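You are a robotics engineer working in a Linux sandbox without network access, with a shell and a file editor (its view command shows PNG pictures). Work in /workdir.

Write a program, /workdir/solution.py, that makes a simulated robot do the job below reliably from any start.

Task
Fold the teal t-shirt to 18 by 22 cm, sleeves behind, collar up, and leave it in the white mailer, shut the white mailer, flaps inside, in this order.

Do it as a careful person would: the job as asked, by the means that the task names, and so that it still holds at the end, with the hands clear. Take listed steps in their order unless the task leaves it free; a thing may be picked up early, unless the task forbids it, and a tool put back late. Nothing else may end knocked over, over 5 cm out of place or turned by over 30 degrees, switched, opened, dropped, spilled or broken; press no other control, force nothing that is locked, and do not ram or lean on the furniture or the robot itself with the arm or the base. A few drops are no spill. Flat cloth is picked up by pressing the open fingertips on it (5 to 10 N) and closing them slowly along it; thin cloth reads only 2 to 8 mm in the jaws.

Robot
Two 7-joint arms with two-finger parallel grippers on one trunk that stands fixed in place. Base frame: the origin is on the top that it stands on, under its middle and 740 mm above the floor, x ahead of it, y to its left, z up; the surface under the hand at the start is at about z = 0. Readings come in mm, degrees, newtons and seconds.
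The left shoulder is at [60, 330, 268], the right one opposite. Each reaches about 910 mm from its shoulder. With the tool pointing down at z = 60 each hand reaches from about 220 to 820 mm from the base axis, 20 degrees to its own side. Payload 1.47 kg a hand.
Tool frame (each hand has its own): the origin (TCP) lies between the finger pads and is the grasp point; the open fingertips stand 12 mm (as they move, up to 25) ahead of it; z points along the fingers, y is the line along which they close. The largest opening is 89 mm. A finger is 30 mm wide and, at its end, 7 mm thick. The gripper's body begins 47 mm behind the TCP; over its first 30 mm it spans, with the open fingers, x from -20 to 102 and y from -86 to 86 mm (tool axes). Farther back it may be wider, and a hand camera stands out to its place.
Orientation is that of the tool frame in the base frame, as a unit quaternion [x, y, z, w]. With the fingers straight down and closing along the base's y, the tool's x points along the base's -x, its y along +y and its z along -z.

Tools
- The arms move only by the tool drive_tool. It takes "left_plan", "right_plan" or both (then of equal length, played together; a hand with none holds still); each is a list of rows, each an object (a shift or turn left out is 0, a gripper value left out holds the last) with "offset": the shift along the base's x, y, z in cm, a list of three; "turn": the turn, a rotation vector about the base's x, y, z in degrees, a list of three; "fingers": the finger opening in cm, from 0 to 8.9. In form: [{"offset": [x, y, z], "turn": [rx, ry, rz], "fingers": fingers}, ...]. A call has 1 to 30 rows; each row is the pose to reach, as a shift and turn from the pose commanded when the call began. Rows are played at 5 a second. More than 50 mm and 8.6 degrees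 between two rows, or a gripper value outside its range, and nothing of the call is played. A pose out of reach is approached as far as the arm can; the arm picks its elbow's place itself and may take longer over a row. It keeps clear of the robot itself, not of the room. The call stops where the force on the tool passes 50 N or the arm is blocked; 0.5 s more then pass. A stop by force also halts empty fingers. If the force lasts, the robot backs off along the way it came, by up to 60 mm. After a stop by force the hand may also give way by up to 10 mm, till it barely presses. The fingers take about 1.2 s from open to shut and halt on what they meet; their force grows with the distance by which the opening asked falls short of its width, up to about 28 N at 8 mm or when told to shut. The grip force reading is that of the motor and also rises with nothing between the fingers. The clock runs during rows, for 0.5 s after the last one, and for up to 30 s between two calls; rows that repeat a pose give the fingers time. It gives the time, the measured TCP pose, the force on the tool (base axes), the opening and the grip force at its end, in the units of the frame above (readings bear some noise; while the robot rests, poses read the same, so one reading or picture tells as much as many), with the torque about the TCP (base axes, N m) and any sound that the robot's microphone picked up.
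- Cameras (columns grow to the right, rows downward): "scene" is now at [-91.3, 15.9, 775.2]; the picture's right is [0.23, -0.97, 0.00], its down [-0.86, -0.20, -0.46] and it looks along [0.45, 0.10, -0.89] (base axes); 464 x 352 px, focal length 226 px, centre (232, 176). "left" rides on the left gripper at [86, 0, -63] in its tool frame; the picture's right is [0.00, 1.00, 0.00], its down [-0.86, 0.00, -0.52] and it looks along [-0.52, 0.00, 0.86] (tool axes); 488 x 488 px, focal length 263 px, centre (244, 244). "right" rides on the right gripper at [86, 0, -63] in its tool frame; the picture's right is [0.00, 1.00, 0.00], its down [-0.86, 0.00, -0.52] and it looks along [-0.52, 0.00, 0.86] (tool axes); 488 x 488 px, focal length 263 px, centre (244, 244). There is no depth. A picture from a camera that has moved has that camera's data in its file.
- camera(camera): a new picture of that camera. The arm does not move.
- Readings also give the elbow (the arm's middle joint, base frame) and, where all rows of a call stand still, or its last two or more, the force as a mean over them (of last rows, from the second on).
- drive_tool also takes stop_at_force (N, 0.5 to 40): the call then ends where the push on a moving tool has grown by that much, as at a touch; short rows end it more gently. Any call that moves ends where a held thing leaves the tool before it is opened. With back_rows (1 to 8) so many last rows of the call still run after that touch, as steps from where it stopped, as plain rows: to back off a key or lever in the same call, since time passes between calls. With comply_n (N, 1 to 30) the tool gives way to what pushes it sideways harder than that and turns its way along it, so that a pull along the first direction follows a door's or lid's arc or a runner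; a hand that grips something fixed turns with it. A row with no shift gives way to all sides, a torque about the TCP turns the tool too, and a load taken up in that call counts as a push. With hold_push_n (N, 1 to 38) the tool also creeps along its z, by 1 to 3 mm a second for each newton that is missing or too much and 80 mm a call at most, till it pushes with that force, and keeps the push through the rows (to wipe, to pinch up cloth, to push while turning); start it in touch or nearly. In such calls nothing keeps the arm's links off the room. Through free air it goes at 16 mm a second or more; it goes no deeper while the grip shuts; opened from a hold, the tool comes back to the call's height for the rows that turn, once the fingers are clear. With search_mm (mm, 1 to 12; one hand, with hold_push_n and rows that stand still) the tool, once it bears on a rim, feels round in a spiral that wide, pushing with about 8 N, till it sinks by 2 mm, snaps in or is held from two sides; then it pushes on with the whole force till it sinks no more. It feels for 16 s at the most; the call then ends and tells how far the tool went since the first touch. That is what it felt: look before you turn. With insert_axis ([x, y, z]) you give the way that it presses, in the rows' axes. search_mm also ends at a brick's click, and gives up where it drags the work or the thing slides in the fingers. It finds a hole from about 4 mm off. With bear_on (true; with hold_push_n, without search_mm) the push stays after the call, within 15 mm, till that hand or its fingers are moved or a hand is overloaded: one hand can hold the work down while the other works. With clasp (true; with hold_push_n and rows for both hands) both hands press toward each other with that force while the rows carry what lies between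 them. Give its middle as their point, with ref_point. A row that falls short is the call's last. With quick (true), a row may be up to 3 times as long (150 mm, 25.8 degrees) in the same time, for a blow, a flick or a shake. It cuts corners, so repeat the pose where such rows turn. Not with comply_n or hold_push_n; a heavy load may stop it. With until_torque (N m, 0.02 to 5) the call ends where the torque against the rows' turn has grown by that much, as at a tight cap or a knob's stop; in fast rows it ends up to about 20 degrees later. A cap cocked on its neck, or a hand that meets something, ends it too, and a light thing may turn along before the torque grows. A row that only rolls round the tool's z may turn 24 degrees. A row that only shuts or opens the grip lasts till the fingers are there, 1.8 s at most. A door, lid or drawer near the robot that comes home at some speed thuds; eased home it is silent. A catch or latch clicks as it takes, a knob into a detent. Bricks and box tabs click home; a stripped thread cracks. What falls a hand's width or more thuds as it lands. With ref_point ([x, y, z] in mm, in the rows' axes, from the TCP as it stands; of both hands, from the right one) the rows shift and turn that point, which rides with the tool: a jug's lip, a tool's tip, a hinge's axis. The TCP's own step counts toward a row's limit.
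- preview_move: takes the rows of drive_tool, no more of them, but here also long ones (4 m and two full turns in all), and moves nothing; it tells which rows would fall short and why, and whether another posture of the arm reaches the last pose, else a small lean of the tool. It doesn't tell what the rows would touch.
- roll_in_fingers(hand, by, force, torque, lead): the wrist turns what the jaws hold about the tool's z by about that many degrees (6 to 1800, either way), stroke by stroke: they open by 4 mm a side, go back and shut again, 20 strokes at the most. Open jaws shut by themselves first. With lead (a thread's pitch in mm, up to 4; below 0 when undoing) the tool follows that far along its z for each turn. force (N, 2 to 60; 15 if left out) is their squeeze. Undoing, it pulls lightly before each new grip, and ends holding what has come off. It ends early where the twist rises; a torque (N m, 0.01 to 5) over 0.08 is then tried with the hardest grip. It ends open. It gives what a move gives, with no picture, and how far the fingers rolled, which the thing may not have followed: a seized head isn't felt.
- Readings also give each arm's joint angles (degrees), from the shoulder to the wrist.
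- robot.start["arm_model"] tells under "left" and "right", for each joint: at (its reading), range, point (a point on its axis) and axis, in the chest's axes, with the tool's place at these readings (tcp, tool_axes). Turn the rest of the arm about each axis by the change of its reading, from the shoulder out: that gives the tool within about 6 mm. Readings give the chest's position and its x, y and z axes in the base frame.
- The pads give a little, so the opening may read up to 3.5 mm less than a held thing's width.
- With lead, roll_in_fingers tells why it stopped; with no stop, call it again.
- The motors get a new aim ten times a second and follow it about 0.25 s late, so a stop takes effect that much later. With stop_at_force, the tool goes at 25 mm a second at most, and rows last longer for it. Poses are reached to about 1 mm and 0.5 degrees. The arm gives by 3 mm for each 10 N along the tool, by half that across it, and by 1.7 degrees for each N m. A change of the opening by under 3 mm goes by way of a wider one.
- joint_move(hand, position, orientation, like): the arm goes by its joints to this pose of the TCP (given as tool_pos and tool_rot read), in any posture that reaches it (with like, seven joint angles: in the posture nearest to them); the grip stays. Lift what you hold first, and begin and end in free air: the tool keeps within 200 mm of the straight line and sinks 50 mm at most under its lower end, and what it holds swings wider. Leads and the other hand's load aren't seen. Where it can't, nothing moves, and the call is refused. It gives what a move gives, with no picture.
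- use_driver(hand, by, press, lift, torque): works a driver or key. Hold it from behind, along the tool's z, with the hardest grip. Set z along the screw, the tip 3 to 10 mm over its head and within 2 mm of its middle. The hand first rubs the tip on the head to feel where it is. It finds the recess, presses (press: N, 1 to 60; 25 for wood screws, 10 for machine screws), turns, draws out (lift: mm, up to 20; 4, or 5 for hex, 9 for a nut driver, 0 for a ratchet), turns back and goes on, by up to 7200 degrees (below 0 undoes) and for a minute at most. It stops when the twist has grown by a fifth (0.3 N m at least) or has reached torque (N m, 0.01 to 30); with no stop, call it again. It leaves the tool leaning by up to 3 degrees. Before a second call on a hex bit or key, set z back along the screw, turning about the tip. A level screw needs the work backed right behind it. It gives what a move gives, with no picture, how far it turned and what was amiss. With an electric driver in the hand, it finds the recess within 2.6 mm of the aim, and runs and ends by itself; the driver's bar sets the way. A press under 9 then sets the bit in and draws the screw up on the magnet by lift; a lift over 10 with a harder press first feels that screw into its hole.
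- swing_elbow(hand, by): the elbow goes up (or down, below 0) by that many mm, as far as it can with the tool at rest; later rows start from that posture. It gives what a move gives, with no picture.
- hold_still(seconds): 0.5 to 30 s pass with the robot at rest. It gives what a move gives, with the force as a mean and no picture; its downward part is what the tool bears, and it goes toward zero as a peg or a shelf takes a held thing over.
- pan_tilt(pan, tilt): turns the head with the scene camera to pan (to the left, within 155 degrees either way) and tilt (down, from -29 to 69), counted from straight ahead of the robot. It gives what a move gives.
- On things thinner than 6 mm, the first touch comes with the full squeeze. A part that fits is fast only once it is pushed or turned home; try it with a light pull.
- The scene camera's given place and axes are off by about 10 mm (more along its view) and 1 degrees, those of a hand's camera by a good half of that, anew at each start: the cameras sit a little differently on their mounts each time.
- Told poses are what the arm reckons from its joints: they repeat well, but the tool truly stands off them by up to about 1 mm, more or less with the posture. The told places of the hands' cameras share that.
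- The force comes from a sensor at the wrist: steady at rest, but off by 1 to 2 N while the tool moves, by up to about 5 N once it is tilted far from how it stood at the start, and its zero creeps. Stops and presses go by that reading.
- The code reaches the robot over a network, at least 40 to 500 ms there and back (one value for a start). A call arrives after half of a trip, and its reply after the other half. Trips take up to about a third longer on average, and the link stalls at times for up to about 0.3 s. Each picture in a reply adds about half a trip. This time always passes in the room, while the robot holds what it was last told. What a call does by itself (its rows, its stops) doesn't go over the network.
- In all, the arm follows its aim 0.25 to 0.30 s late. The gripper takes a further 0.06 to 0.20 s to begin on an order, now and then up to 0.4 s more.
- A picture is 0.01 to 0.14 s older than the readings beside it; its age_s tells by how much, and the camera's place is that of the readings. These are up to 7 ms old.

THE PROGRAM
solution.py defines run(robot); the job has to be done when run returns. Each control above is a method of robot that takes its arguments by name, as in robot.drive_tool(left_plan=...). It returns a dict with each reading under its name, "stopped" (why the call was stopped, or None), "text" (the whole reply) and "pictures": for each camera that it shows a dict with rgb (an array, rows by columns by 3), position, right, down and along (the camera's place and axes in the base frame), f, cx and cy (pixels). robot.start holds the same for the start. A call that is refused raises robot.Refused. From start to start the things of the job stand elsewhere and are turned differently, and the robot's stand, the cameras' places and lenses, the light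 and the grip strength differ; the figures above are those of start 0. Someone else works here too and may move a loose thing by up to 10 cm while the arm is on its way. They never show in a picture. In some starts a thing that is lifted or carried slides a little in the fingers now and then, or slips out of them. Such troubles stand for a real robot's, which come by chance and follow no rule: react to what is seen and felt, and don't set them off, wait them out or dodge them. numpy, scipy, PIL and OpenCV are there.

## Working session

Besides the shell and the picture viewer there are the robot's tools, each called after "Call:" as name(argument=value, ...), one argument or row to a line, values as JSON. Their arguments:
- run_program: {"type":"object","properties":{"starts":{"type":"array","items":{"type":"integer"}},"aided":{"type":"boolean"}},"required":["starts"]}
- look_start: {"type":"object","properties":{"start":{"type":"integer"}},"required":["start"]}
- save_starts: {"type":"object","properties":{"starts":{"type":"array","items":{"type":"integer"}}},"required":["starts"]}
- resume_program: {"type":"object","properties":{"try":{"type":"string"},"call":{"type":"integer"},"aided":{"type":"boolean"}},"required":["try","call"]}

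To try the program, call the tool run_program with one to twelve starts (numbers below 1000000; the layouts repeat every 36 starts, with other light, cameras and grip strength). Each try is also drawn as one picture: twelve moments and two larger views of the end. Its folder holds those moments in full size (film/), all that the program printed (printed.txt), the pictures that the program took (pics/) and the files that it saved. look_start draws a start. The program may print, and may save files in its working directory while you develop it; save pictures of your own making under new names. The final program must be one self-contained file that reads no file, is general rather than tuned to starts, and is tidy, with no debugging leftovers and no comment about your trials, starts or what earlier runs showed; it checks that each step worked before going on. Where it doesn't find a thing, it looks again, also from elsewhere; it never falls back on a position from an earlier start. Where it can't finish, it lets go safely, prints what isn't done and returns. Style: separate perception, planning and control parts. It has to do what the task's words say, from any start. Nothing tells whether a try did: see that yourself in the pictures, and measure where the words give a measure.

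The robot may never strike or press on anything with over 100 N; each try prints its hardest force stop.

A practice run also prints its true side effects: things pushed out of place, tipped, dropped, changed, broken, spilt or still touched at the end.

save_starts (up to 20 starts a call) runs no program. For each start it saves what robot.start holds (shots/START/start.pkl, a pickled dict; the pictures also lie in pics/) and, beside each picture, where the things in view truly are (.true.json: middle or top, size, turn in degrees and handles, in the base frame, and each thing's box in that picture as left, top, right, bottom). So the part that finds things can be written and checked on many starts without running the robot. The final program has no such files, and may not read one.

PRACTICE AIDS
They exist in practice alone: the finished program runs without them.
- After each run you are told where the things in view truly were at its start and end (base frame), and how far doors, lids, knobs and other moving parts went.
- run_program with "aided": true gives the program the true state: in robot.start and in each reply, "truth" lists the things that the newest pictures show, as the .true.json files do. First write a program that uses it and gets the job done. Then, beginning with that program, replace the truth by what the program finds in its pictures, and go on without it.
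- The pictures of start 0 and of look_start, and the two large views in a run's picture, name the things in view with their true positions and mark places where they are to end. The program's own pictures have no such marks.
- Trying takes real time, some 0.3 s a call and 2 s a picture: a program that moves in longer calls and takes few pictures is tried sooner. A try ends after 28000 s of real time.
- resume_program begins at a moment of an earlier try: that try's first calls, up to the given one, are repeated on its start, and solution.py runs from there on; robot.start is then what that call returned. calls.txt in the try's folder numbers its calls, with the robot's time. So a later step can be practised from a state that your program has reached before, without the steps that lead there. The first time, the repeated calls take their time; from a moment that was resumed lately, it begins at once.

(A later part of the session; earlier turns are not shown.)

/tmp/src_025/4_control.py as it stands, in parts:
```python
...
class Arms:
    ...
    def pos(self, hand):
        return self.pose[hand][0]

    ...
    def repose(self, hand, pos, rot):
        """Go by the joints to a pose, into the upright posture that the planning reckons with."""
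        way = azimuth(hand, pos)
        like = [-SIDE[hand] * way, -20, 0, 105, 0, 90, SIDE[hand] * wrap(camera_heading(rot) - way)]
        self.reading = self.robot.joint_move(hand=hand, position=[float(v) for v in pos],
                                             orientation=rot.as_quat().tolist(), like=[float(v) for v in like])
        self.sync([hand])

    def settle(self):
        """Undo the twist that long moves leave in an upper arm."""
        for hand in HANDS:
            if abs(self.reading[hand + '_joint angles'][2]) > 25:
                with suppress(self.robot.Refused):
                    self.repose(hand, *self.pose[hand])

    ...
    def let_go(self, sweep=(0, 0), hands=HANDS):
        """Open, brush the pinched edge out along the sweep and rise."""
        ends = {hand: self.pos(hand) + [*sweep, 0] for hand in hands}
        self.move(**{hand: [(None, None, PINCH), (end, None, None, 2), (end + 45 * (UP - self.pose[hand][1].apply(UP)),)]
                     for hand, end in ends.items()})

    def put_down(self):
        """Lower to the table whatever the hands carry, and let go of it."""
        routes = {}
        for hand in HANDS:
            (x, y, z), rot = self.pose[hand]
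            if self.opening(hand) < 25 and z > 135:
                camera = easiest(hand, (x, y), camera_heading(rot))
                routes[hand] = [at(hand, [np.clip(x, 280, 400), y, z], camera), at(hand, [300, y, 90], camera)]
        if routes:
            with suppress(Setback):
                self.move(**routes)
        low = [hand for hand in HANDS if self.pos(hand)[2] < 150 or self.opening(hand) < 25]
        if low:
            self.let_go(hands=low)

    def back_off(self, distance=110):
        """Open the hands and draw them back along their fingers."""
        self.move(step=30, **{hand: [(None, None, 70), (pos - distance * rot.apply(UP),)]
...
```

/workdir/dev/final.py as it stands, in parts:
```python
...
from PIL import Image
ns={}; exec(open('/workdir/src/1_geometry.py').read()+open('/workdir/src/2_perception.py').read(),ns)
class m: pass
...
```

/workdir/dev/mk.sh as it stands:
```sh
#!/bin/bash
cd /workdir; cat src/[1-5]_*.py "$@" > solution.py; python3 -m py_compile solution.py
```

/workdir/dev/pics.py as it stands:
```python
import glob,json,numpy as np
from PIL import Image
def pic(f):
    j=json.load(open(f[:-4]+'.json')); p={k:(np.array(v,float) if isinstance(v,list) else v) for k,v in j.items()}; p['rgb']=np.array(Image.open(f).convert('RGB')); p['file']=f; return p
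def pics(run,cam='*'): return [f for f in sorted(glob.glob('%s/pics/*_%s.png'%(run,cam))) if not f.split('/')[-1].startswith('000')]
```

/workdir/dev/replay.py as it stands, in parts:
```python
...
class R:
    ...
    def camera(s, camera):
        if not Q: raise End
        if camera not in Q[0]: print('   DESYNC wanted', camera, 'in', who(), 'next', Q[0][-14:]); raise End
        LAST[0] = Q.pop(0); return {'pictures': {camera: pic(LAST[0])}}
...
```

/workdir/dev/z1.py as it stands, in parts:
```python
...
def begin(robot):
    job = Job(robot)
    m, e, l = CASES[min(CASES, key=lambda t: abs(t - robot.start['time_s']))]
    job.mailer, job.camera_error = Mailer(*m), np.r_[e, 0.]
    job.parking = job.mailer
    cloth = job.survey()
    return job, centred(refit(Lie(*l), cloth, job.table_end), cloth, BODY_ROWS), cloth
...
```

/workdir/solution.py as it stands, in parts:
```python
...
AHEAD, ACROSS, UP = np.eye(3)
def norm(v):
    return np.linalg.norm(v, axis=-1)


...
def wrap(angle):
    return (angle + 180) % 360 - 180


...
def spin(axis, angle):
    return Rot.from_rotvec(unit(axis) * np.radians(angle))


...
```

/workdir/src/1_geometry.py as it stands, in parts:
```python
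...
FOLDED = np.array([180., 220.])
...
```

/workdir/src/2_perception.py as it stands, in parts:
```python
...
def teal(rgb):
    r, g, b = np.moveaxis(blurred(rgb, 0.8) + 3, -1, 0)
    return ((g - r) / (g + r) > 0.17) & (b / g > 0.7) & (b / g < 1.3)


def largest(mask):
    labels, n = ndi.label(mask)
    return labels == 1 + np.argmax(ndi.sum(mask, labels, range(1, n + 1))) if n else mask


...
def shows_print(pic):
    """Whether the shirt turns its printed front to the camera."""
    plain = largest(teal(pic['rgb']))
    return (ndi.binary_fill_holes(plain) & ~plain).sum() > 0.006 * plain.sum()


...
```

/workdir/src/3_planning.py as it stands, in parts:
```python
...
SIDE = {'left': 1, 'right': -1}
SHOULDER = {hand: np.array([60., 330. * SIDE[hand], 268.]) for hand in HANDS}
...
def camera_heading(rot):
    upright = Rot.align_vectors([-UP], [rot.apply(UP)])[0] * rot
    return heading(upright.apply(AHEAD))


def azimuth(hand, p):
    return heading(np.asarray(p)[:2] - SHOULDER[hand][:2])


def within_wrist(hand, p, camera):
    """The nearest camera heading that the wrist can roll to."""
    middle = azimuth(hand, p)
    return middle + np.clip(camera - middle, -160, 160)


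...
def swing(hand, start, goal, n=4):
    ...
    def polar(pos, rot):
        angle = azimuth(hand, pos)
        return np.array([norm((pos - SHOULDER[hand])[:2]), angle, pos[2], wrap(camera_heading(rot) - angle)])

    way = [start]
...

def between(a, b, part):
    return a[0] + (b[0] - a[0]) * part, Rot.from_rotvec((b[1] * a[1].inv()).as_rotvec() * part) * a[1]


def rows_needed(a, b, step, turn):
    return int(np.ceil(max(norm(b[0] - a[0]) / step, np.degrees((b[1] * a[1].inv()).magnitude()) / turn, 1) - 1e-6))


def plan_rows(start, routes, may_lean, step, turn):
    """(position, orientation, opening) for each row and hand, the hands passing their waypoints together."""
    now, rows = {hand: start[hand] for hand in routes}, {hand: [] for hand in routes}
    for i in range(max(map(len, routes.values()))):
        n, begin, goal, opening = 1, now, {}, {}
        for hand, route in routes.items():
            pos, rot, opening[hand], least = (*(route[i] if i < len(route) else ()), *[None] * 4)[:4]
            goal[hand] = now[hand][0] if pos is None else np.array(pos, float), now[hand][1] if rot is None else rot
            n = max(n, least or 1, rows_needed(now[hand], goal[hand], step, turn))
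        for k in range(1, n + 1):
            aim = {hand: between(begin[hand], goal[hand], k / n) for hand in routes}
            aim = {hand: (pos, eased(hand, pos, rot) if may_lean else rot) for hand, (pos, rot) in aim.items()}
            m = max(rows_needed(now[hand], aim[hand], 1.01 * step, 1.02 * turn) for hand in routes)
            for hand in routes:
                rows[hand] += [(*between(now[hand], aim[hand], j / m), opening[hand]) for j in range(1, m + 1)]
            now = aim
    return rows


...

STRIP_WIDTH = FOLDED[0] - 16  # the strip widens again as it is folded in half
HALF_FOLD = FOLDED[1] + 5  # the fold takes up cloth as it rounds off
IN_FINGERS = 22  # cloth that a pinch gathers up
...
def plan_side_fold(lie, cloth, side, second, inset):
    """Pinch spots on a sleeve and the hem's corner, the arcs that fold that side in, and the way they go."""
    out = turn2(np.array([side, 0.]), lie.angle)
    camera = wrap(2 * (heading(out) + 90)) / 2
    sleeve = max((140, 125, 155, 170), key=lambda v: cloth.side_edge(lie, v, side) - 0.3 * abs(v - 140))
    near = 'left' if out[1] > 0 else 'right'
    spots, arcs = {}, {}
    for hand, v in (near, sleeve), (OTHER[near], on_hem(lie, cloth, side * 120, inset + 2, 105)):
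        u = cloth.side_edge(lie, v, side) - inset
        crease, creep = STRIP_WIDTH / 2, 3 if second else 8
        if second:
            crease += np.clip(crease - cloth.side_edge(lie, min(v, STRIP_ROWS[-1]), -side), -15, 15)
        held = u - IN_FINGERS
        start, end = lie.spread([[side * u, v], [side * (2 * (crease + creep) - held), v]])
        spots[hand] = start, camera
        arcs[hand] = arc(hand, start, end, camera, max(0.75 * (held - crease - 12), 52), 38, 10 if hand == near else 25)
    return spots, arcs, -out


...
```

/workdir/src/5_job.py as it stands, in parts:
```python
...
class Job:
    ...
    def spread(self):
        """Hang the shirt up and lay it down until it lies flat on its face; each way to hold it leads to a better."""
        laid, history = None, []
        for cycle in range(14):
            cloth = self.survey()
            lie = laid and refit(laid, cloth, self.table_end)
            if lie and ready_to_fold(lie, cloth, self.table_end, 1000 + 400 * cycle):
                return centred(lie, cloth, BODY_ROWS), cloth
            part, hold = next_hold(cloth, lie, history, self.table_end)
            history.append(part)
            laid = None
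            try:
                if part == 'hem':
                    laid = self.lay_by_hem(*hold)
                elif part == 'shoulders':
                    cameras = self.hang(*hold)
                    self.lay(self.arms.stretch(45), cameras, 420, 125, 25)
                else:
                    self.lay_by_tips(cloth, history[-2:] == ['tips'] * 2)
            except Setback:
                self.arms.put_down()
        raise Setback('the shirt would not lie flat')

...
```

```bash
cd /workdir && python3 - <<'EOF'
import re
def sub(f,a,b):
    s=open(f).read(); assert s.count(a)==1,(f,a,s.count(a)); open(f,'w').write(s.replace(a,b))
sub('src/2_perception.py','''    """Whether the shirt turns its printed front to the camera."""
    plain = largest(teal(pic['rgb']))
''','''    """Whether the shirt turns its printed front to the camera. The room's mean colour takes out the camera's cast."""
    plain = largest(teal(pic['rgb'] * (pic['rgb'].mean() / pic['rgb'].mean((0, 1)))))
''')
sub('src/3_planning.py','''def between(a, b, part):
    return a[0] + (b[0] - a[0]) * part, Rot.from_rotvec((b[1] * a[1].inv()).as_rotvec() * part) * a[1]
''','''def long_way_round(hand, a, b):
    """The turn about the upright from pose to pose, where the shortest one might overwind the wrist; else 0."""
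    turn = wrist_roll(hand, *b) - wrist_roll(hand, *a) + wrap(azimuth(hand, b[0]) - azimuth(hand, a[0]))
    return turn if abs(turn) > 150 and max(rot.apply(UP)[2] for _, rot in (a, b)) < -0.57 else 0


def between(a, b, part, turn=0):
    """The pose part of the way from a to b; the given turn is made about the upright, the rest the shortest way."""
    rest = (spin(UP, -turn) * b[1] * a[1].inv()).as_rotvec()
    return a[0] + (b[0] - a[0]) * part, spin(UP, turn * part) * Rot.from_rotvec(rest * part) * a[1]
''')
sub('src/3_planning.py','''def within_wrist(hand, p, camera):
''','''def wrist_roll(hand, pos, rot):
    return wrap(camera_heading(rot) - azimuth(hand, pos))


def within_wrist(hand, p, camera):
''')
sub('src/3_planning.py','''        angle = azimuth(hand, pos)
        return np.array([norm((pos - SHOULDER[hand])[:2]), angle, pos[2], wrap(camera_heading(rot) - angle)])
''','''        return np.array([norm((pos - SHOULDER[hand])[:2]), azimuth(hand, pos), pos[2], wrist_roll(hand, pos, rot)])
''')
sub('src/3_planning.py','''        n, begin, goal, opening = 1, now, {}, {}
''','''        n, begin, goal, opening, way_round = 1, now, {}, {}, {}
''')
sub('src/3_planning.py','''            n = max(n, least or 1, rows_needed(now[hand], goal[hand], step, turn))
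        for k in range(1, n + 1):
            aim = {hand: between(begin[hand], goal[hand], k / n) for hand in routes}
''','''            way_round[hand] = long_way_round(hand, now[hand], goal[hand])
            n = max(n, least or 1, rows_needed(now[hand], goal[hand], step, turn), int(abs(way_round[hand]) / turn) + 1)
        for k in range(1, n + 1):
            aim = {hand: between(begin[hand], goal[hand], k / n, way_round[hand]) for hand in routes}
''')
sub('src/4_control.py','''        way = azimuth(hand, pos)
        like = [-SIDE[hand] * way, -20, 0, 105, 0, 90, SIDE[hand] * wrap(camera_heading(rot) - way)]
''','''        like = [-SIDE[hand] * azimuth(hand, pos), -20, 0, 105, 0, 90, SIDE[hand] * wrist_roll(hand, pos, rot)]
''')
EOF
dev/mk.sh; for s in 9 888888; do python3 dev/replay.py dev/solution_030.py runs/030_start$s;  python3 dev/replay.py solution.py runs/030_start$s; done
```

```text
== runs/030_start9
023 tips; 045 hem; 060 [OK miss 1264/1800 a89 hem [114  -9]]; 060 dv 14; 076 strip 162 159 154 150 end 438; 083 half end 231 w 158; CHECK [174. 202.]; CHECK [198. 211.]; Folding anew, as the shirt measures 198 by 211 mm
151 tips; 167 hem; 177 [OK miss 1360/1800 a91 hem [132 -23]]; 177 dv 26; 191 strip 166 158 152 144 end 429; 197 half end 236 w 160; CHECK [186. 208.]; CHECK [203. 236.]; Folding anew, as the shirt measures 203 by 236 mm
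260 tips;    ROLL left 273 in lay_by_tips<spread

== runs/030_start9
023 tips; 045 hem; 060 [OK miss 1264/1800 a89 hem [114  -9]]; 060 dv 14; 076 strip 162 159 154 150 end 438; 083 half end 231 w 158; CHECK [174. 202.]; CHECK [198. 211.]; Folding anew, as the shirt measures 198 by 211 mm
151 tips; 167 hem; 177 [OK miss 1360/1800 a91 hem [132 -23]]; 177 dv 26; 191 strip 166 158 152 144 end 429; 197 half end 236 w 160; CHECK [186. 208.]; CHECK [203. 236.]; Folding anew, as the shirt measures 203 by 236 mm
260 tips; 
== runs/030_start888888
023 tips; 045 tips; 068 hem; 074 SWAP;    ROLL left 331 in change_hands<lay_by_hem
   DESYNC wanted right in survey<spread next s/082_left.png

== runs/030_start888888
023 tips; 045 tips; 068 hem; 074 SWAP;    DESYNC wanted right in survey<spread next s/082_left.png
```

```bash
cd /workdir && for s in 72 37 74 40 43 17 25 1000 75 54321; do python3 dev/replay.py dev/solution_030.py runs/030_start$s > /tmp/rp_$s.txt 2>&1 & done; wait; cat /tmp/rp_{72,37,74,40,43,17,25,1000,75,54321}.txt; nproc
```

```text
== runs/030_start72
022 tips; 044 hem; 058 [OK miss 320/1800 a88 hem [111  -3]]; 058 dv 2; 074 strip 164 156 152 142 end 444; 082 half end 233 w 156; CHECK [167. 208.]; CHECK [179. 215.]; 
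== runs/030_start37
023 tips; 045 tips; 067 shoulders; 078 hem; 084 SWAP; 098 [OK miss 576/2600 a90 hem [108 -11]]; 098 dv 17; 113 strip 162 156 156 144 end 440; 121 half end 226 w 156; CHECK [168. 202.]; CHECK [166. 205.]; 
== runs/030_start74
023 tips; 044 hem; 060 [OK miss 0/1800 a86 hem [103  -1]]; 060 dv 1; 076 strip 166 162 156 152 end 444; 084 half end 223 w 160; CHECK [170. 205.]; CHECK [173. 217.]; 
== runs/030_start40
023 tips; 045 tips; 065 tips; 083 shoulders; 093 hem; 103 [OK miss 208/3000 a87 hem [124 -17]]; 103 dv 27; 118 strip 151 149 151 148 end 433; 125 half end 240 w 152; CHECK [154. 205.]; Folding anew, as the shirt measures 154 by 205 mm
139 tips; 154 tips; 170 shoulders; 179 hem; 189 [OK miss 16/2600 a87 hem [125 -10]]; 189 dv 20; 202 strip 165 160 156 152 end 432; 209 half end 230 w 161; CHECK [168. 202.]; CHECK [186. 209.]; 
== runs/030_start43
023 tips; 044 hem; 059 [OK miss 208/1800 a89 hem [106  -9]]; 059 dv 9; 075 strip 172 169 164 158 end 449; 083 half end 226 w 166; CHECK [188. 204.]; CHECK [191. 211.]; 
== runs/030_start17
023 tips; 044 hem; 059 [OK miss 544/1800 a88 hem [127  -7]]; 059 dv 32; 075 strip 158 152 150 148 end 422; 083 half end 228 w 152; CHECK [164. 216.]; CHECK [174. 219.]; 
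== runs/030_start25
023 tips; 044 hem; 060 [OK miss 496/1800 a86 hem [108   0]]; 060 dv 9; 077 strip 158 152 148 143 end 439; 084 half end 223 w 150; CHECK [156. 204.]; Folding anew, as the shirt measures 156 by 204 mm
099 tips; 113 tips; 129 tips; 143 tips; 155 tips; 171 tips; 190 hem; 200 [OK miss 16/3800 a88 hem [106 -21]]; 200 dv 2; 214 strip 159 155 155 150 end 450; 220 half end 223 w 155; CHECK [164. 200.]; CHECK [169. 215.]; 
== runs/030_start1000
023 tips; 045 tips; 067 tips; 084 shoulders; 095 hem; 101 SWAP; 114 [OK miss 96/3000 a90 hem [ 97 -14]]; 114 dv 9; 129 strip 160 156 158 156 end 444; 137 half end 232 w 158; CHECK [165. 207.]; CHECK [166. 216.]; 
== runs/030_start75
023 tips; 045 hem; 060 [no miss 2240/1800 a88 hem [125  -9]]; 060 shoulders; 071 hem; 083 [OK miss 0/2600 a85 hem [102 -10]]; 083 dv 0; 099 strip 163 162 162 156 end 447; 107 half end 230 w 162; CHECK [168. 205.]; Folding anew, as the place of the mailer is not clear
177 tips; 192 hem; 201 [OK miss 64/1800 a87 hem [106  -8]]; 201 dv 2; 214 strip 162 156 150 145 end 448; 221 half end 230 w 158; CHECK [172. 205.]; CHECK [176. 219.]; 
== runs/030_start54321
023 tips; 044 tips; 064 tips; 082 hem; 093 [no miss 8800/2600 a87 hem [115  -5]]; 093 hem; 099 SWAP; 112 [no miss 576/3000 a87 hem [90  5] print]; 112 shoulders; 122 hem; 132 [no miss 0/3800 a88 hem [123 -21] print]; 132 shoulders; 142 hem; 147 SWAP; 159 [OK miss 4320/4600 a102 hem [109 -58]]; 159 dv 26; Folding anew, as the first side did not stay folded
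   DESYNC wanted left in view_mailer<unpack next /175_scene.png

2
```

```bash
cd /workdir && python3 - <<'EOF'
def sub(f,a,b):
    s=open(f).read(); assert s.count(a)==1,(f,a,s.count(a)); open(f,'w').write(s.replace(a,b))
sub('src/3_planning.py','STRIP_WIDTH = FOLDED[0] - 16 ','STRIP_WIDTH = FOLDED[0] - 12 ')
sub('src/3_planning.py','HALF_FOLD = FOLDED[1] + 5 ','HALF_FOLD = FOLDED[1] + 12 ')
sub('src/3_planning.py','''        crease, creep = STRIP_WIDTH / 2, 3 if second else 8
''','''        crease, creep = STRIP_WIDTH / 2, (3 if second else 8) + (0 if hand == near else 3)
''')
sub('src/5_job.py','1000 + 400 * cycle','300 + 250 * cycle')
sub('src/4_control.py','''        if low:
            self.let_go(hands=low)
''','''        if low:
            self.let_go(hands=low)
        self.settle()
''')
EOF
grep -n "HALF_FOLD\|STRIP_WIDTH" src/*.py; cat dev/mock2.py | head -80
```

```text
src/3_planning.py:194:STRIP_WIDTH = FOLDED[0] - 12  # the strip widens again as it is folded in half
src/3_planning.py:195:HALF_FOLD = FOLDED[1] + 12  # the fold takes up cloth as it rounds off
src/3_planning.py:314:        crease, creep = STRIP_WIDTH / 2, (3 if second else 8) + (0 if hand == near else 3)
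src/3_planning.py:332:        start, end = lie.spread([[u, v], [u, 2 * HALF_FOLD - held + 23]])
src/3_planning.py:335:        arcs[hand] = arc(hand, start, end, camera, 0.8 * (held - HALF_FOLD), 46)
src/3_planning.py:341:    middle = (cloth.side_edge(lie, HALF_FOLD - 50, 1) - cloth.side_edge(lie, HALF_FOLD - 50, -1)) / 2
src/5_job.py:226:        expect(all(abs(cloth.side_edge(lie, v, 1) - STRIP_WIDTH / 2) < 35 for v in STRIP_ROWS),
src/5_job.py:230:        expect(all(abs(2 * cloth.side_edge(lie, v, -1) / STRIP_WIDTH - 1) < 2 * tolerance for v in STRIP_ROWS),
src/5_job.py:236:        expect(abs(cloth.end_edge(lie, 0) - HALF_FOLD) < 45, 'the hem did not stay folded')
"""dry run: mock2.py start [park_y] [scenario]"""
import sys, pickle, numpy as np
sys.path.insert(0, '/workdir/dev')
import mock
from mock import Mock, load
k = int(sys.argv[1]); m = load(); r = Mock(k); sc = sys.argv[3] if len(sys.argv) > 3 else 'plain'
t = [t for t in r.truth if t['name'] == 'white mailer'][0]; r.box = (*t['centre'][:2], t['yaw'])
R = '/workdir/runs/'; L = lambda f: pickle.load(open(R + f + '.pkl', 'rb'))['pic']
fold = ['023_start2/p%d_right_survey' % i for i in (10, 11, 12, 13, 14)]
Q = {'survey': {'plain': ['015_start%d/p02_right_top' % (5 if k == 5 else 0), '015_start%d/p04_right_top' % (5 if k == 5 else 0)],
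                'long': ['015_start1/p%02d_right_top' % i for i in (2, 4, 6, 8, 9)], 'again': ['023_start6/p%s_right_survey' % i for i in ('06', '08', '18')], 'swap': ['015_start3/p04_right_top'], 'unpack': []}[sc] + fold,
     'lay_by_tips': ['015_start0/p03_right_trail'], 'view_mailer': ['019_start0/p05_left_box'], 'get_ready': ['020_start0/p01_left_v0']}
def camera(camera):
    f = sys._getframe(1)
    while f.f_code.co_name in ('look', '_look'): f = f.f_back
    q = Q.get(f.f_code.co_name, Q['get_ready']); return {'pictures': {camera: L(q.pop(0) if len(q) > 1 else q[0])}}
r.camera = camera
m.fit_mailer = lambda pic, g: m.Mailer(*BOX[0][:2], BOX[0][2] - 90)
BOX = [r.box]; left = [2]
def cam(*a):
    left[0] -= 1; return (20000, 0) if left[0] > 0 or sc != 'unpack' else (0, 0)
m.camera_error = lambda *a: np.zeros(3); m.cloth_at_mailer = cam; m.seen_shift = lambda *a: 0; m.shows_print = lambda p: sc != 'swap'; m.check_fold = lambda *a: (0, 0)
if len(sys.argv) > 2: m.parking_place = lambda y: m.Mailer(365, float(sys.argv[2]), -5)
def hook(name, before=None, after=None):
    f = getattr(m.Job, name)
    def g(self, *a, **kw):
        print('--', name, 't%.0f' % r.r['time_s'])
        if before: before(self, *a)
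        out = f(self, *a, **kw)
        if after: after(self, *a)
        return out
    setattr(m.Job, name, g)
def slid(self, p): BOX[0] = r.box = (*p.centre, p.turn + 90)
hook('grip_and_slide', lambda *a: setattr(r, 'box', None), slid)
hook('take_lid', None, lambda *a: setattr(r, 'box', None))
for n in ('lay_by_tips', 'lay_by_hem', 'fold_side', 'pack', 'bend_flat', 'lower_lid', 'press_home', 'unpack'): hook(n)
op = m.Arms.opening; m.Arms.opening = lambda s, h: 7 if op(s, h) == 4 else op(s, h)
ea = m.eased
def eased(h, p, rot):
    o = ea(h, p, rot); d = np.degrees((o * rot.inv()).magnitude())
    if d > 0 and r.box is None: print('eased', h, p.round(), round(d))
    return o
m.eased = eased
lbh = m.Job.lay_by_hem; m.Job.lay_by_hem = lambda *a: (lbh(*a), m.Lie(340, -10, 90))[1]
if sc == 'unpack':
    j = m.Job(r); j.get_ready(); j.slide_mailer(m.LOADING_PLACE); j.unpack(); j.slide_mailer(j.parking)
else: m.run(r)
print('time %.0f' % r.r['time_s'])
```

```bash
cd /workdir && python3 - <<'EOF'
def sub(f,a,b):
    s=open(f).read(); assert s.count(a)==1,(f,a,s.count(a)); open(f,'w').write(s.replace(a,b))
sub('src/3_planning.py','''        crease, creep = STRIP_WIDTH / 2, (3 if second else 8) + (0 if hand == near else 3)
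''','''        crease = STRIP_WIDTH / 2
        creep = (3 if second else 8) + (0 if hand == near else 3)  # of the crease, as the side is drawn over
''')
EOF
dev/mk.sh; for sc in plain swap long again unpack; do echo "=== $sc"; python3 dev/mock2.py 0 433 $sc 2>&1 | cut -c1-150 | grep -v "^eased" | tr '\n' '|' | cut -c1-1800; echo; done
```

```text
=== plain
jm right [ 40. -23.  -0. 114.   0.  88.  40.] []|jm left [ -7. -17.  -0. 106.   0.  91.  -8.] []|-- grip_and_slide t10|jm left [ 13. -21.   0. 123.   0.  78.  73.] []|-- lay_by_tips t26|jm left [ 13. -21.   0. 123.   0.  78.  73.] []|jm right [  35.   11.   -2.   73.    6.  104. -145.] []|jm right [ 53. -24.   3. 113.  -7.  85.  55.] []|-- lay_by_hem t69|t85 left [159. 122. 128.] err0 elbow[-92. 439. 500.] q[ 42. -48.  25. 170.  22.  57. 117.]|t87 left [181. 122. 144.] err0 elbow[-88. 423. 509.] q[ 39. -45.  22. 166.  18.  59. 114.]|t87 left [203. 122. 160.] err0 elbow[-81. 408. 518.] q[ 35. -42.  20. 162.  15.  61. 111.]|-- fold_side t90|-- fold_side t102|t120 row 16/20 arms gap 33 j7/j7 [149.  71.  49.] [153. -46.  49.]|t124 row 0/1 arms gap 33 j7/j7 [149.  71.  23.] [153. -46.  24.]|t125 row 5/12 arms gap 33 j7/j7 [301.  56. 160.] [290. -59. 148.]|t128 row 1/5 arms gap 33 j7/j7 [461.  41.  46.] [436. -73.  46.]|t133 row 18/20 arms gap 32 j7/j7 [368.  45.  26.] [358. -70.  26.]|t138 row 0/1 arms gap 32 j7/j7 [368.  45.  23.] [358. -70.  24.]|t139 row 10/30 arms gap 32 j7/j7 [370.  45. 255.] [363. -70. 255.]|t146 row 0/1 arms gap 32 j7/j7 [444.  46.  42.] [444. -70.  42.]|t147 row 3/5 arms gap 32 j7/j7 [454.  46.  87.] [454. -70.  87.]|-- pack t152|-- grip_and_slide t154|-- take_lid t203|jm right [ 44.   1.  -0.  87.   0.  92. 114.] []|t221 row 3/5 lid gap -22 right cam [425. 365. 380.] [241. 188. 200.]|-- bend_flat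 t226|-- bend_flat t246|-- lower_lid t258|-- press_home t284|The shirt lies in the shut mailer, folded to 0 by 0 mm.|time 293|

=== swap
jm right [ 40. -23.  -0. 114.   0.  88.  40.] []|jm left [ -7. -17.  -0. 106.   0.  91.  -8.] []|-- grip_and_slide t10|jm left [ 13. -21.   0. 123.   0.  78.  73.] []|jm right [  35.   11.   -2.   73.    6.  104. -145.] []|jm right [ 53. -24.   3. 113.  -7.  85.  55.] []|-- lay_by_hem t33|t33 row 24/25 arms gap 27 j7/j7 [ 423. -202.   23.] [ 242. -303.   27.]|t39 row 0/1 arms gap 27 j7/j7 [ 423. -202.   24.] [ 242. -303.   27.]|t40 row 0/15 arms gap 33 j7/j7 [ 428. -183.   56.] [ 246. -285.   58.]|t71 left [194. 123. 144.] err0 elbow[-76. 419. 517.] q[ 39. -43.  19. 165.  15.  58. -51.]|t71 left [247. 129. 184.] err0 elbow[-75. 372. 530.] q[ 25. -38.  21. 155.  14.  64. -26.]|-- lay_by_hem t76|t76 left [319. 156. 238.] err0 elbow[-82. 276. 524.] q[ -9. -38.  36. 142.  22.  74.  85.]|t76 left [162. 115.  24.] err0 elbow[-135.  291.  490.] q[  4. -43.  80. 168.  65.  47. 111.]|t81 left [162. 115.  24.] err0 elbow[-135.  291.  490.] q[  4. -43.  80. 168.  65.  47. 111.]|t81 left [182. 115.  56.] err0 elbow[-140.  299.  486.] q[  5. -46.  69. 167.  57.  52. 104.]|t81 left [303. 108. 225.] err0 elbow[-92. 262. 515.] q[-11. -41.  45. 142.  29.  72.  85.]|t86 row 21/22 lid gap 5 left upper [499. -70.  36.] [171. -70.  36.]|t91 row 1/5 lid gap 5 left upper [499. -70.  36.] [171. -70.  36.]|t93 left [294.  94. 170.] err0 elbow[-80. 263. 522.] q[-10. -37.  52. 148.  32.  62.  18.]|t93 left [270.  90. 170.] err0 elbow[-102.  272.  511.] q[ -6. -41.  51. 150.  35.  64.  20.]|t96 row 12/13 pole gap -7 left f1 [175. -70.  23.] [495. -70.  23.]|t96 left [263.  69. 164.] err0 elbow[-96. 269. 514.] q[ -6. -39.  55. 148.  36.  62.  23.]|t96 left [236.   7.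 147.] err0 elbow[-78. 259. 522.] q[ -9. -34.  67. 143.  38.  58.  32.]|t99 row 0/1 pole gap -7 left f1 [175. -70.  23.] [495. -70.  2

=== long
jm right [ 40. -23.  -0. 114.   0.  88.  40.] []|jm left [ -7. -17.  -0. 106.   0.  91.  -8.] []|-- grip_and_slide t10|jm left [ 13. -21.   0. 123.   0.  78.  73.] []|-- lay_by_tips t26|jm left [ 13. -21.   0. 123.   0.  78.  73.] []|jm right [  35.   11.   -2.   73.    6.  104. -145.] []|jm right [ 53. -24.   3. 113.  -7.  85.  55.] []|-- lay_by_hem t69|t85 left [147. 122. 128.] err0 elbow[-92. 440. 499.] q[ 43. -48.  25. 170.  24.  59. 117.]|t87 left [170. 121. 144.] err0 elbow[-90. 425. 507.] q[ 39. -46.  23. 166.  20.  61. 114.]|t87 left [215. 120. 176.] err0 elbow[-76. 397. 524.] q[ 33. -40.  19. 158.  14.  64. 109.]|-- lay_by_hem t90|t90 left [204.  97. 173.] err0 elbow[-79. 395. 523.] q[ 33. -40.  24. 158.  18.  61. 123.]|t90 right [ 114. -144.  126.] err0 elbow[ -76. -448.  505.] q[ 49. -46.  30. 167.  17.  68. 147.]|t105 left [151. 122. 128.] err0 elbow[-88. 440. 502.] q[ 43. -47.  24. 169.  23.  59. 117.]|t106 left [173. 122. 144.] err0 elbow[-85. 425. 510.] q[ 40. -45.  21. 166.  19.  60. 114.]|t106 left [196. 121. 160.] err0 elbow[-80. 411. 518.] q[ 37. -42.  20. 162.  16.  62. 112.]|t125 left [167. 113. 163.] err0 elbow[-77. 434. 511.] q[ 43. -45.  18. 163.  17.  64. 115.]|t125 left [186. 111. 175.] err0 elbow[-80. 430. 511.] q[ 41. -45.  18. 161.  14.  63. 115.]|-- lay_by_hem t128|-- fold_side t147|-- fold_side t160|jm right [ 53. -24.   3. 113.  -7.  85.  55.] []|t180 row 18/20 arms gap 33 j7/j7 [149.  71.  26.] [153. -46.  26.]|t185 row 0/1 arms gap 33 j7/j7 [149.  71.  24.] [153. -46.  24.]|t186 row 5/12 arms gap 33 j7/j7 [301.  56. 160.] [290. -59. 148.]|t189 row 4/5 arms gap 33 j7/j7 [469.  40. 136.] [443. -74.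 136.]|t194 row 16/20 arms gap 32 j7/j7 [368.  45.  48.] [358. -70.  48.]|t199 row 0/1 arms gap 32 j7/j7 [368.  45.  24.] [358. -70.  24.]|t200

=== again
jm right [ 40. -23.  -0. 114.   0.  88.  40.] []|jm left [ -7. -17.  -0. 106.   0.  91.  -8.] []|-- grip_and_slide t10|jm left [ 13. -21.   0. 123.   0.  78.  73.] []|-- lay_by_tips t26|jm left [ 13. -21.   0. 123.   0.  78.  73.] []|jm right [  35.   11.   -2.   73.    6.  104. -145.] []|jm right [ 53. -24.   3. 113.  -7.  85.  55.] []|-- lay_by_hem t69|t85 left [157. 122. 128.] err0 elbow[-90. 432. 504.] q[ 41. -47.  25. 169.  23.  59. 115.]|t87 left [179. 122. 144.] err0 elbow[-87. 418. 511.] q[ 37. -44.  22. 165.  19.  60. 112.]|t87 left [201. 122. 160.] err0 elbow[-82. 405. 519.] q[ 34. -42.  21. 161.  16.  62. 110.]|-- lay_by_hem t90|t90 left [208. 121. 157.] err0 elbow[-85. 390. 521.] q[ 30. -41.  24. 161.  17.  61. 127.]|t90 left [165. 119. 124.] err0 elbow[-97. 410. 508.] q[ 36. -45.  31. 167.  24.  58. 137.]|t104 left [152. 122. 128.] err0 elbow[-87. 439. 503.] q[ 43. -47.  23. 169.  22.  59. 117.]|t106 left [175. 122. 144.] err0 elbow[-84. 424. 511.] q[ 40. -45.  21. 166.  19.  60. 114.]|t106 left [197. 121. 160.] err0 elbow[-79. 411. 519.] q[ 37. -42.  19. 162.  15.  62. 112.]|-- fold_side t109|-- fold_side t121|t139 row 15/20 arms gap 33 j7/j7 [149.  71.  86.] [153. -46.  86.]|t143 row 0/1 arms gap 33 j7/j7 [149.  71.  23.] [153. -46.  24.]|t144 row 5/12 arms gap 33 j7/j7 [301.  56. 160.] [290. -59. 148.]|t147 row 4/5 arms gap 33 j7/j7 [469.  40. 136.] [443. -74. 136.]|t152 row 14/20 arms gap 32 j7/j7 [368.  45. 123.] [358. -70. 124.]|t157 row 0/1 arms gap 32 j7/j7 [368.  45.  23.] [358. -70.  24.]|t158 row 10/30 arms gap 32 j7/j7 [370.  45. 255.] [363. -70. 255.]|t165 row 0/1 arms gap 32 j7/j7 [444.  46.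  42.] [444. -70.  42.]|t166 row 0/5 arms gap 32 j7/j7 [444.  46.  42.] [444. -70.  42.]|-- pack t171|-- grip_and_slide t173|-- take_lid t222|jm right [ 44

=== unpack
jm right [ 40. -23.  -0. 114.   0.  88.  40.] []|jm left [ -7. -17.  -0. 106.   0.  91.  -8.] []|-- grip_and_slide t10|-- unpack t19|-- grip_and_slide t37|time 47|
```

```bash
cd /workdir && cat > /tmp/lw.py <<'EOF'
import re,sys
s=open('/workdir/dev/mock2.py').read()
s=s.replace("if sc == 'unpack':\n    j","""lw=m.long_way_round
def lw2(h,a,b):
    t=lw(h,a,b)
    if t:
        f=sys._getframe(1); n=[]
        while f and len(n)<5: n.append(f.f_code.co_name); f=f.f_back
        print('LONG',h,round(t),a[0].round(),b[0].round(),n[2:])
    return t
m.long_way_round=lw2
if sc == 'unpack':\n    j""")
exec(s)
EOF
for sc in plain swap long again unpack; do echo "=== $sc"; python3 /tmp/lw.py 0 433 $sc 2>&1 | grep LONG; done
```

```text
=== plain
=== swap
LONG left 251 [151.  84.  24.] [300.  84. 200.] ['carry', 'lay_by_tips', 'g']
=== long
=== again
=== unpack
```

```bash
cd /workdir && dev/mk.sh && cp solution.py dev/solution_031.py && python3 -m pyflakes solution.py; awk 'length>125' solution.py | wc -l
```

```text
1
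python3.13: No module named pyflakes
```

Call:
run_program(
  starts=[108,109,110,111,112,113,2024,31415,99999,650000,424242,7001],
)

```text
start 108: the program ran to its end; ended at 533 s after 183 calls; force stops 0; side effects: none; picture: runs/031_start108/film.png
truly, at the start (base frame, mm): white mailer inside top [284.0, 312.0, 3.0], turned 81.0 degrees; teal t-shirt middle [178.0, -54.0, 26.0], its own corners (two of the hem, then the upper outer ends) [[160.0, -46.0, 1.0], [194.0, -105.0, 1.0], [216.0, -141.0, 5.0], [112.0, 19.0, 1.0]], the middle of its top edge [178.0, -169.0, 1.0], 24% lying open; white mailer middle [288.0, 311.0, 2.0], turned 81.0 degrees; white mailer right wall top middle [311.0, 449.0, 60.0], turned to 89.6 degrees (shut 90.0, open 0.0); white mailer right lid wing middle [201.0, 482.0, 180.0], turned to -0.0 degrees (shut 90.0, open 0.0); white mailer right outer wall middle [312.0, 453.0, 31.0], turned to 89.5 degrees (shut 90.0, open 0.0); white mailer right inner wall middle [310.0, 445.0, 31.0], turned to 89.7 degrees (shut 90.0, open 0.0); white mailer tuck flap middle [176.0, 330.0, 310.0], turned to 0.0 degrees (shut 90.0, open 0.0); white mailer front wall middle [401.0, 292.0, 30.0], turned to 90.0 degrees (shut 90.0, open 0.0); white mailer lid middle [176.0, 330.0, 172.0], turned to -0.0 degrees (shut 90.0, open 0.0); white mailer left lid wing middle [150.0, 178.0, 180.0], turned to -0.0 degrees (shut 90.0, open 0.0); pencil tin middle [345.0, 710.0, 8.0], turned 86.0 degrees; white mailer left wall top middle [265.0, 173.0, 60.0], turned to 89.6 degrees (shut 90.0, open 0.0); white mailer left outer wall middle [265.0, 169.0, 31.0], turned to 89.5 degrees (shut 90.0, open 0.0); cable box middle [265.0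, 710.0, 9.0], turned 90.0 degrees; white mailer back wall middle [176.0, 330.0, 31.0], turned to 90.0 degrees (shut 90.0, open 0.0)
truly, at the end (base frame, mm): white mailer left wall top middle [361.0, 201.0, 60.0], turned to 90.2 degrees (shut 90.0, open 0.0); white mailer left outer wall middle [361.0, 198.0, 31.0], turned to 89.6 degrees (shut 90.0, open 0.0); white mailer left lid wing middle [368.0, 209.0, 34.0], turned to 88.5 degrees (shut 90.0, open 0.0); white mailer left inner wall middle [361.0, 205.0, 31.0], turned to 89.6 degrees (shut 90.0, open 0.0); white mailer lid middle [357.0, 341.0, 57.0], turned to 90.4 degrees (shut 90.0, open 0.0); white mailer tuck flap middle [462.0, 344.0, 29.0], turned to 103.3 degrees (shut 90.0, open 0.0); white mailer front wall middle [472.0, 344.0, 30.0], turned to 89.2 degrees (shut 90.0, open 0.0); white mailer back wall middle [244.0, 338.0, 31.0], turned to 91.1 degrees (shut 90.0, open 0.0); white mailer right wall top middle [353.0, 482.0, 60.0], turned to 89.6 degrees (shut 90.0, open 0.0); white mailer right lid wing middle [361.0, 473.0, 34.0], turned to 90.5 degrees (shut 90.0, open 0.0); white mailer right inner wall middle [354.0, 478.0, 31.0], turned to 89.7 degrees (shut 90.0, open 0.0); white mailer right outer wall middle [353.0, 485.0, 31.0], turned to 89.5 degrees (shut 90.0, open 0.0)
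truly, parts that move: white mailer right wall top turns from 90 (shut) to 0 (open) degrees: 89.6 at the start, 89.6 to 89.6 on the way, 89.6 at the end; white mailer right lid wing turns from 90 (shut) to 0 (open) degrees: -0 at the start, -0.2 to 172 on the way, 90.5 at the end; white mailer right outer wall turns from 90 (shut) to 0 (open) degrees: 89.5 at the start, 89.5 to 89.5 on the way, 89.5 at the end; white mailer right inner wall turns from 90 (shut) to 0 (open) degrees: 89.7 at the start, 89.7 to 89.7 on the way, 89.7 at the end; white mailer tuck flap turns from 90 (shut) to 0 (open) degrees: 0 at the start, 0 to 172 on the way, 103.3 at the end; white mailer front wall turns from 90 (shut) to 0 (open) degrees: 90 at the start, 89.2 to 90 on the way, 89.2 at the end; white mailer lid turns from 90 (shut) to 0 (open) degrees: -0 at the start, -0.8 to 90.4 on the way, 90.4 at the end; white mailer left lid wing turns from 90 (shut) to 0 (open) degrees: -0 at the start, -1 to 95.2 on the way, 88.5 at the end
The shirt lies in the shut mailer, folded to 176 by 221 mm.

start 109: the program ran to its end; ended at 455 s after 164 calls; force stops 0; side effects: none; picture: runs/031_start109/film.png
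truly, at the start (base frame, mm): teal t-shirt middle [178.0, -54.0, 26.0], its own corners (two of the hem, then the upper outer ends) [[160.0, -46.0, 1.0], [194.0, -105.0, 1.0], [216.0, -141.0, 5.0], [112.0, 19.0, 1.0]], the middle of its top edge [178.0, -169.0, 1.0], 24% lying open; white mailer middle [309.0, 398.0, 2.0], turned 86.0 degrees; white mailer left lid wing middle [185.0, 252.0, 180.0], turned to -0.0 degrees (shut 90.0, open 0.0); white mailer tuck flap middle [195.0, 406.0, 310.0], turned to 0.0 degrees (shut 90.0, open 0.0); white mailer lid middle [195.0, 406.0, 172.0], turned to -0.0 degrees (shut 90.0, open 0.0); white mailer left wall top middle [300.0, 258.0, 60.0], turned to 89.6 degrees (shut 90.0, open 0.0); white mailer back wall middle [195.0, 406.0, 31.0], turned to 90.0 degrees (shut 90.0, open 0.0); white mailer left outer wall middle [299.0, 255.0, 31.0], turned to 89.5 degrees (shut 90.0, open 0.0); white mailer right lid wing middle [205.0, 559.0, 180.0], turned to -0.0 degrees (shut 90.0, open 0.0); white mailer front wall middle [423.0, 390.0, 30.0], turned to 90.0 degrees (shut 90.0, open 0.0); white mailer right outer wall middle [319.0, 541.0, 31.0], turned to 89.5 degrees (shut 90.0, open 0.0)
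truly, at the end (base frame, mm): white mailer left wall top middle [358.0, 195.0, 60.0], turned to 90.3 degrees (shut 90.0, open 0.0); white mailer left outer wall middle [358.0, 191.0, 31.0], turned to 89.6 degrees (shut 90.0, open 0.0); white mailer left lid wing middle [365.0, 202.0, 34.0], turned to 88.2 degrees (shut 90.0, open 0.0); white mailer left inner wall middle [358.0, 198.0, 31.0], turned to 89.7 degrees (shut 90.0, open 0.0); white mailer lid middle [353.0, 335.0, 57.0], turned to 90.4 degrees (shut 90.0, open 0.0); white mailer tuck flap middle [459.0, 338.0, 29.0], turned to 103.3 degrees (shut 90.0, open 0.0); white mailer front wall middle [468.0, 338.0, 30.0], turned to 89.4 degrees (shut 90.0, open 0.0); white mailer back wall middle [240.0, 331.0, 31.0], turned to 91.1 degrees (shut 90.0, open 0.0); white mailer right wall top middle [349.0, 475.0, 60.0], turned to 89.6 degrees (shut 90.0, open 0.0); white mailer right lid wing middle [357.0, 467.0, 34.0], turned to 90.0 degrees (shut 90.0, open 0.0); white mailer right inner wall middle [349.0, 471.0, 31.0], turned to 89.7 degrees (shut 90.0, open 0.0); white mailer right outer wall middle [349.0, 478.0, 31.0], turned to 89.5 degrees (shut 90.0, open 0.0)
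truly, parts that move: white mailer left lid wing turns from 90 (shut) to 0 (open) degrees: -0 at the start, -0.5 to 95.2 on the way, 88.2 at the end; white mailer tuck flap turns from 90 (shut) to 0 (open) degrees: 0 at the start, 0 to 172 on the way, 103.3 at the end; white mailer lid turns from 90 (shut) to 0 (open) degrees: -0 at the start, -0.6 to 90.5 on the way, 90.4 at the end; white mailer left wall top turns from 90 (shut) to 0 (open) degrees: 89.6 at the start, 89.6 to 90.3 on the way, 90.3 at the end; white mailer back wall turns from 90 (shut) to 0 (open) degrees: 90 at the start, 89.9 to 91.1 on the way, 91.1 at the end; white mailer left outer wall turns from 90 (shut) to 0 (open) degrees: 89.5 at the start, 89.5 to 89.6 on the way, 89.6 at the end; white mailer right lid wing turns from 90 (shut) to 0 (open) degrees: -0 at the start, -0.2 to 172 on the way, 90 at the end; white mailer front wall turns from 90 (shut) to 0 (open) degrees: 90 at the start, 89.4 to 90 on the way, 89.4 at the end
The shirt lies in the shut mailer, folded to 195 by 212 mm.

start 110: the program ran to its end; ended at 365 s after 134 calls; force stops 0; side effects: none; picture: runs/031_start110/film.png
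truly, at the start (base frame, mm): white mailer inside top [352.0, 318.0, 3.0], turned 85.0 degrees; teal t-shirt middle [178.0, -54.0, 26.0], its own corners (two of the hem, then the upper outer ends) [[160.0, -46.0, 1.0], [194.0, -105.0, 1.0], [216.0, -141.0, 5.0], [112.0, 19.0, 1.0]], the middle of its top edge [178.0, -169.0, 1.0], 24% lying open; white mailer middle [356.0, 318.0, 2.0], turned 85.0 degrees; white mailer right lid wing middle [257.0, 482.0, 180.0], turned to -0.0 degrees (shut 90.0, open 0.0); white mailer tuck flap middle [242.0, 329.0, 310.0], turned to 0.0 degrees (shut 90.0, open 0.0); white mailer right wall top middle [369.0, 458.0, 60.0], turned to 89.6 degrees (shut 90.0, open 0.0); white mailer lid middle [242.0, 329.0, 172.0], turned to -0.0 degrees (shut 90.0, open 0.0); white mailer right inner wall middle [369.0, 454.0, 31.0], turned to 89.7 degrees (shut 90.0, open 0.0); white mailer right outer wall middle [369.0, 461.0, 31.0], turned to 89.5 degrees (shut 90.0, open 0.0); white mailer front wall middle [470.0, 307.0, 30.0], turned to 90.0 degrees (shut 90.0, open 0.0); white mailer back wall middle [242.0, 329.0, 31.0], turned to 90.0 degrees (shut 90.0, open 0.0); white mailer left lid wing middle [228.0, 175.0, 180.0], turned to -0.0 degrees (shut 90.0, open 0.0); white mailer left wall top middle [343.0, 178.0, 60.0], turned to 89.6 degrees (shut 90.0, open 0.0); pencil tin middle [345.0, 710.0, 8.0], turned 86.0 degrees; white mailer left inner wall middle [343.0, 182.0, 31.0], turned to 89.7 degrees (shut 90.0, open 0.0); white mailer left outer wall middle [343.0, 175.0, 31.0], turned to 89.5 degrees (shut 90.0, open 0.0)
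truly, at the end (base frame, mm): white mailer left wall top middle [362.0, 192.0, 60.0], turned to 90.0 degrees (shut 90.0, open 0.0); white mailer left outer wall middle [362.0, 189.0, 31.0], turned to 89.5 degrees (shut 90.0, open 0.0); white mailer left lid wing middle [369.0, 200.0, 34.0], turned to 88.8 degrees (shut 90.0, open 0.0); white mailer left inner wall middle [362.0, 196.0, 31.0], turned to 89.5 degrees (shut 90.0, open 0.0); white mailer lid middle [358.0, 332.0, 57.0], turned to 90.4 degrees (shut 90.0, open 0.0); white mailer tuck flap middle [463.0, 335.0, 29.0], turned to 103.3 degrees (shut 90.0, open 0.0); white mailer front wall middle [472.0, 335.0, 30.0], turned to 89.6 degrees (shut 90.0, open 0.0); white mailer back wall middle [245.0, 329.0, 31.0], turned to 91.1 degrees (shut 90.0, open 0.0); white mailer right wall top middle [355.0, 472.0, 60.0], turned to 89.6 degrees (shut 90.0, open 0.0); white mailer right lid wing middle [362.0, 465.0, 34.0], turned to 89.6 degrees (shut 90.0, open 0.0); white mailer right inner wall middle [355.0, 469.0, 31.0], turned to 89.7 degrees (shut 90.0, open 0.0); white mailer right outer wall middle [354.0, 476.0, 31.0], turned to 89.5 degrees (shut 90.0, open 0.0)
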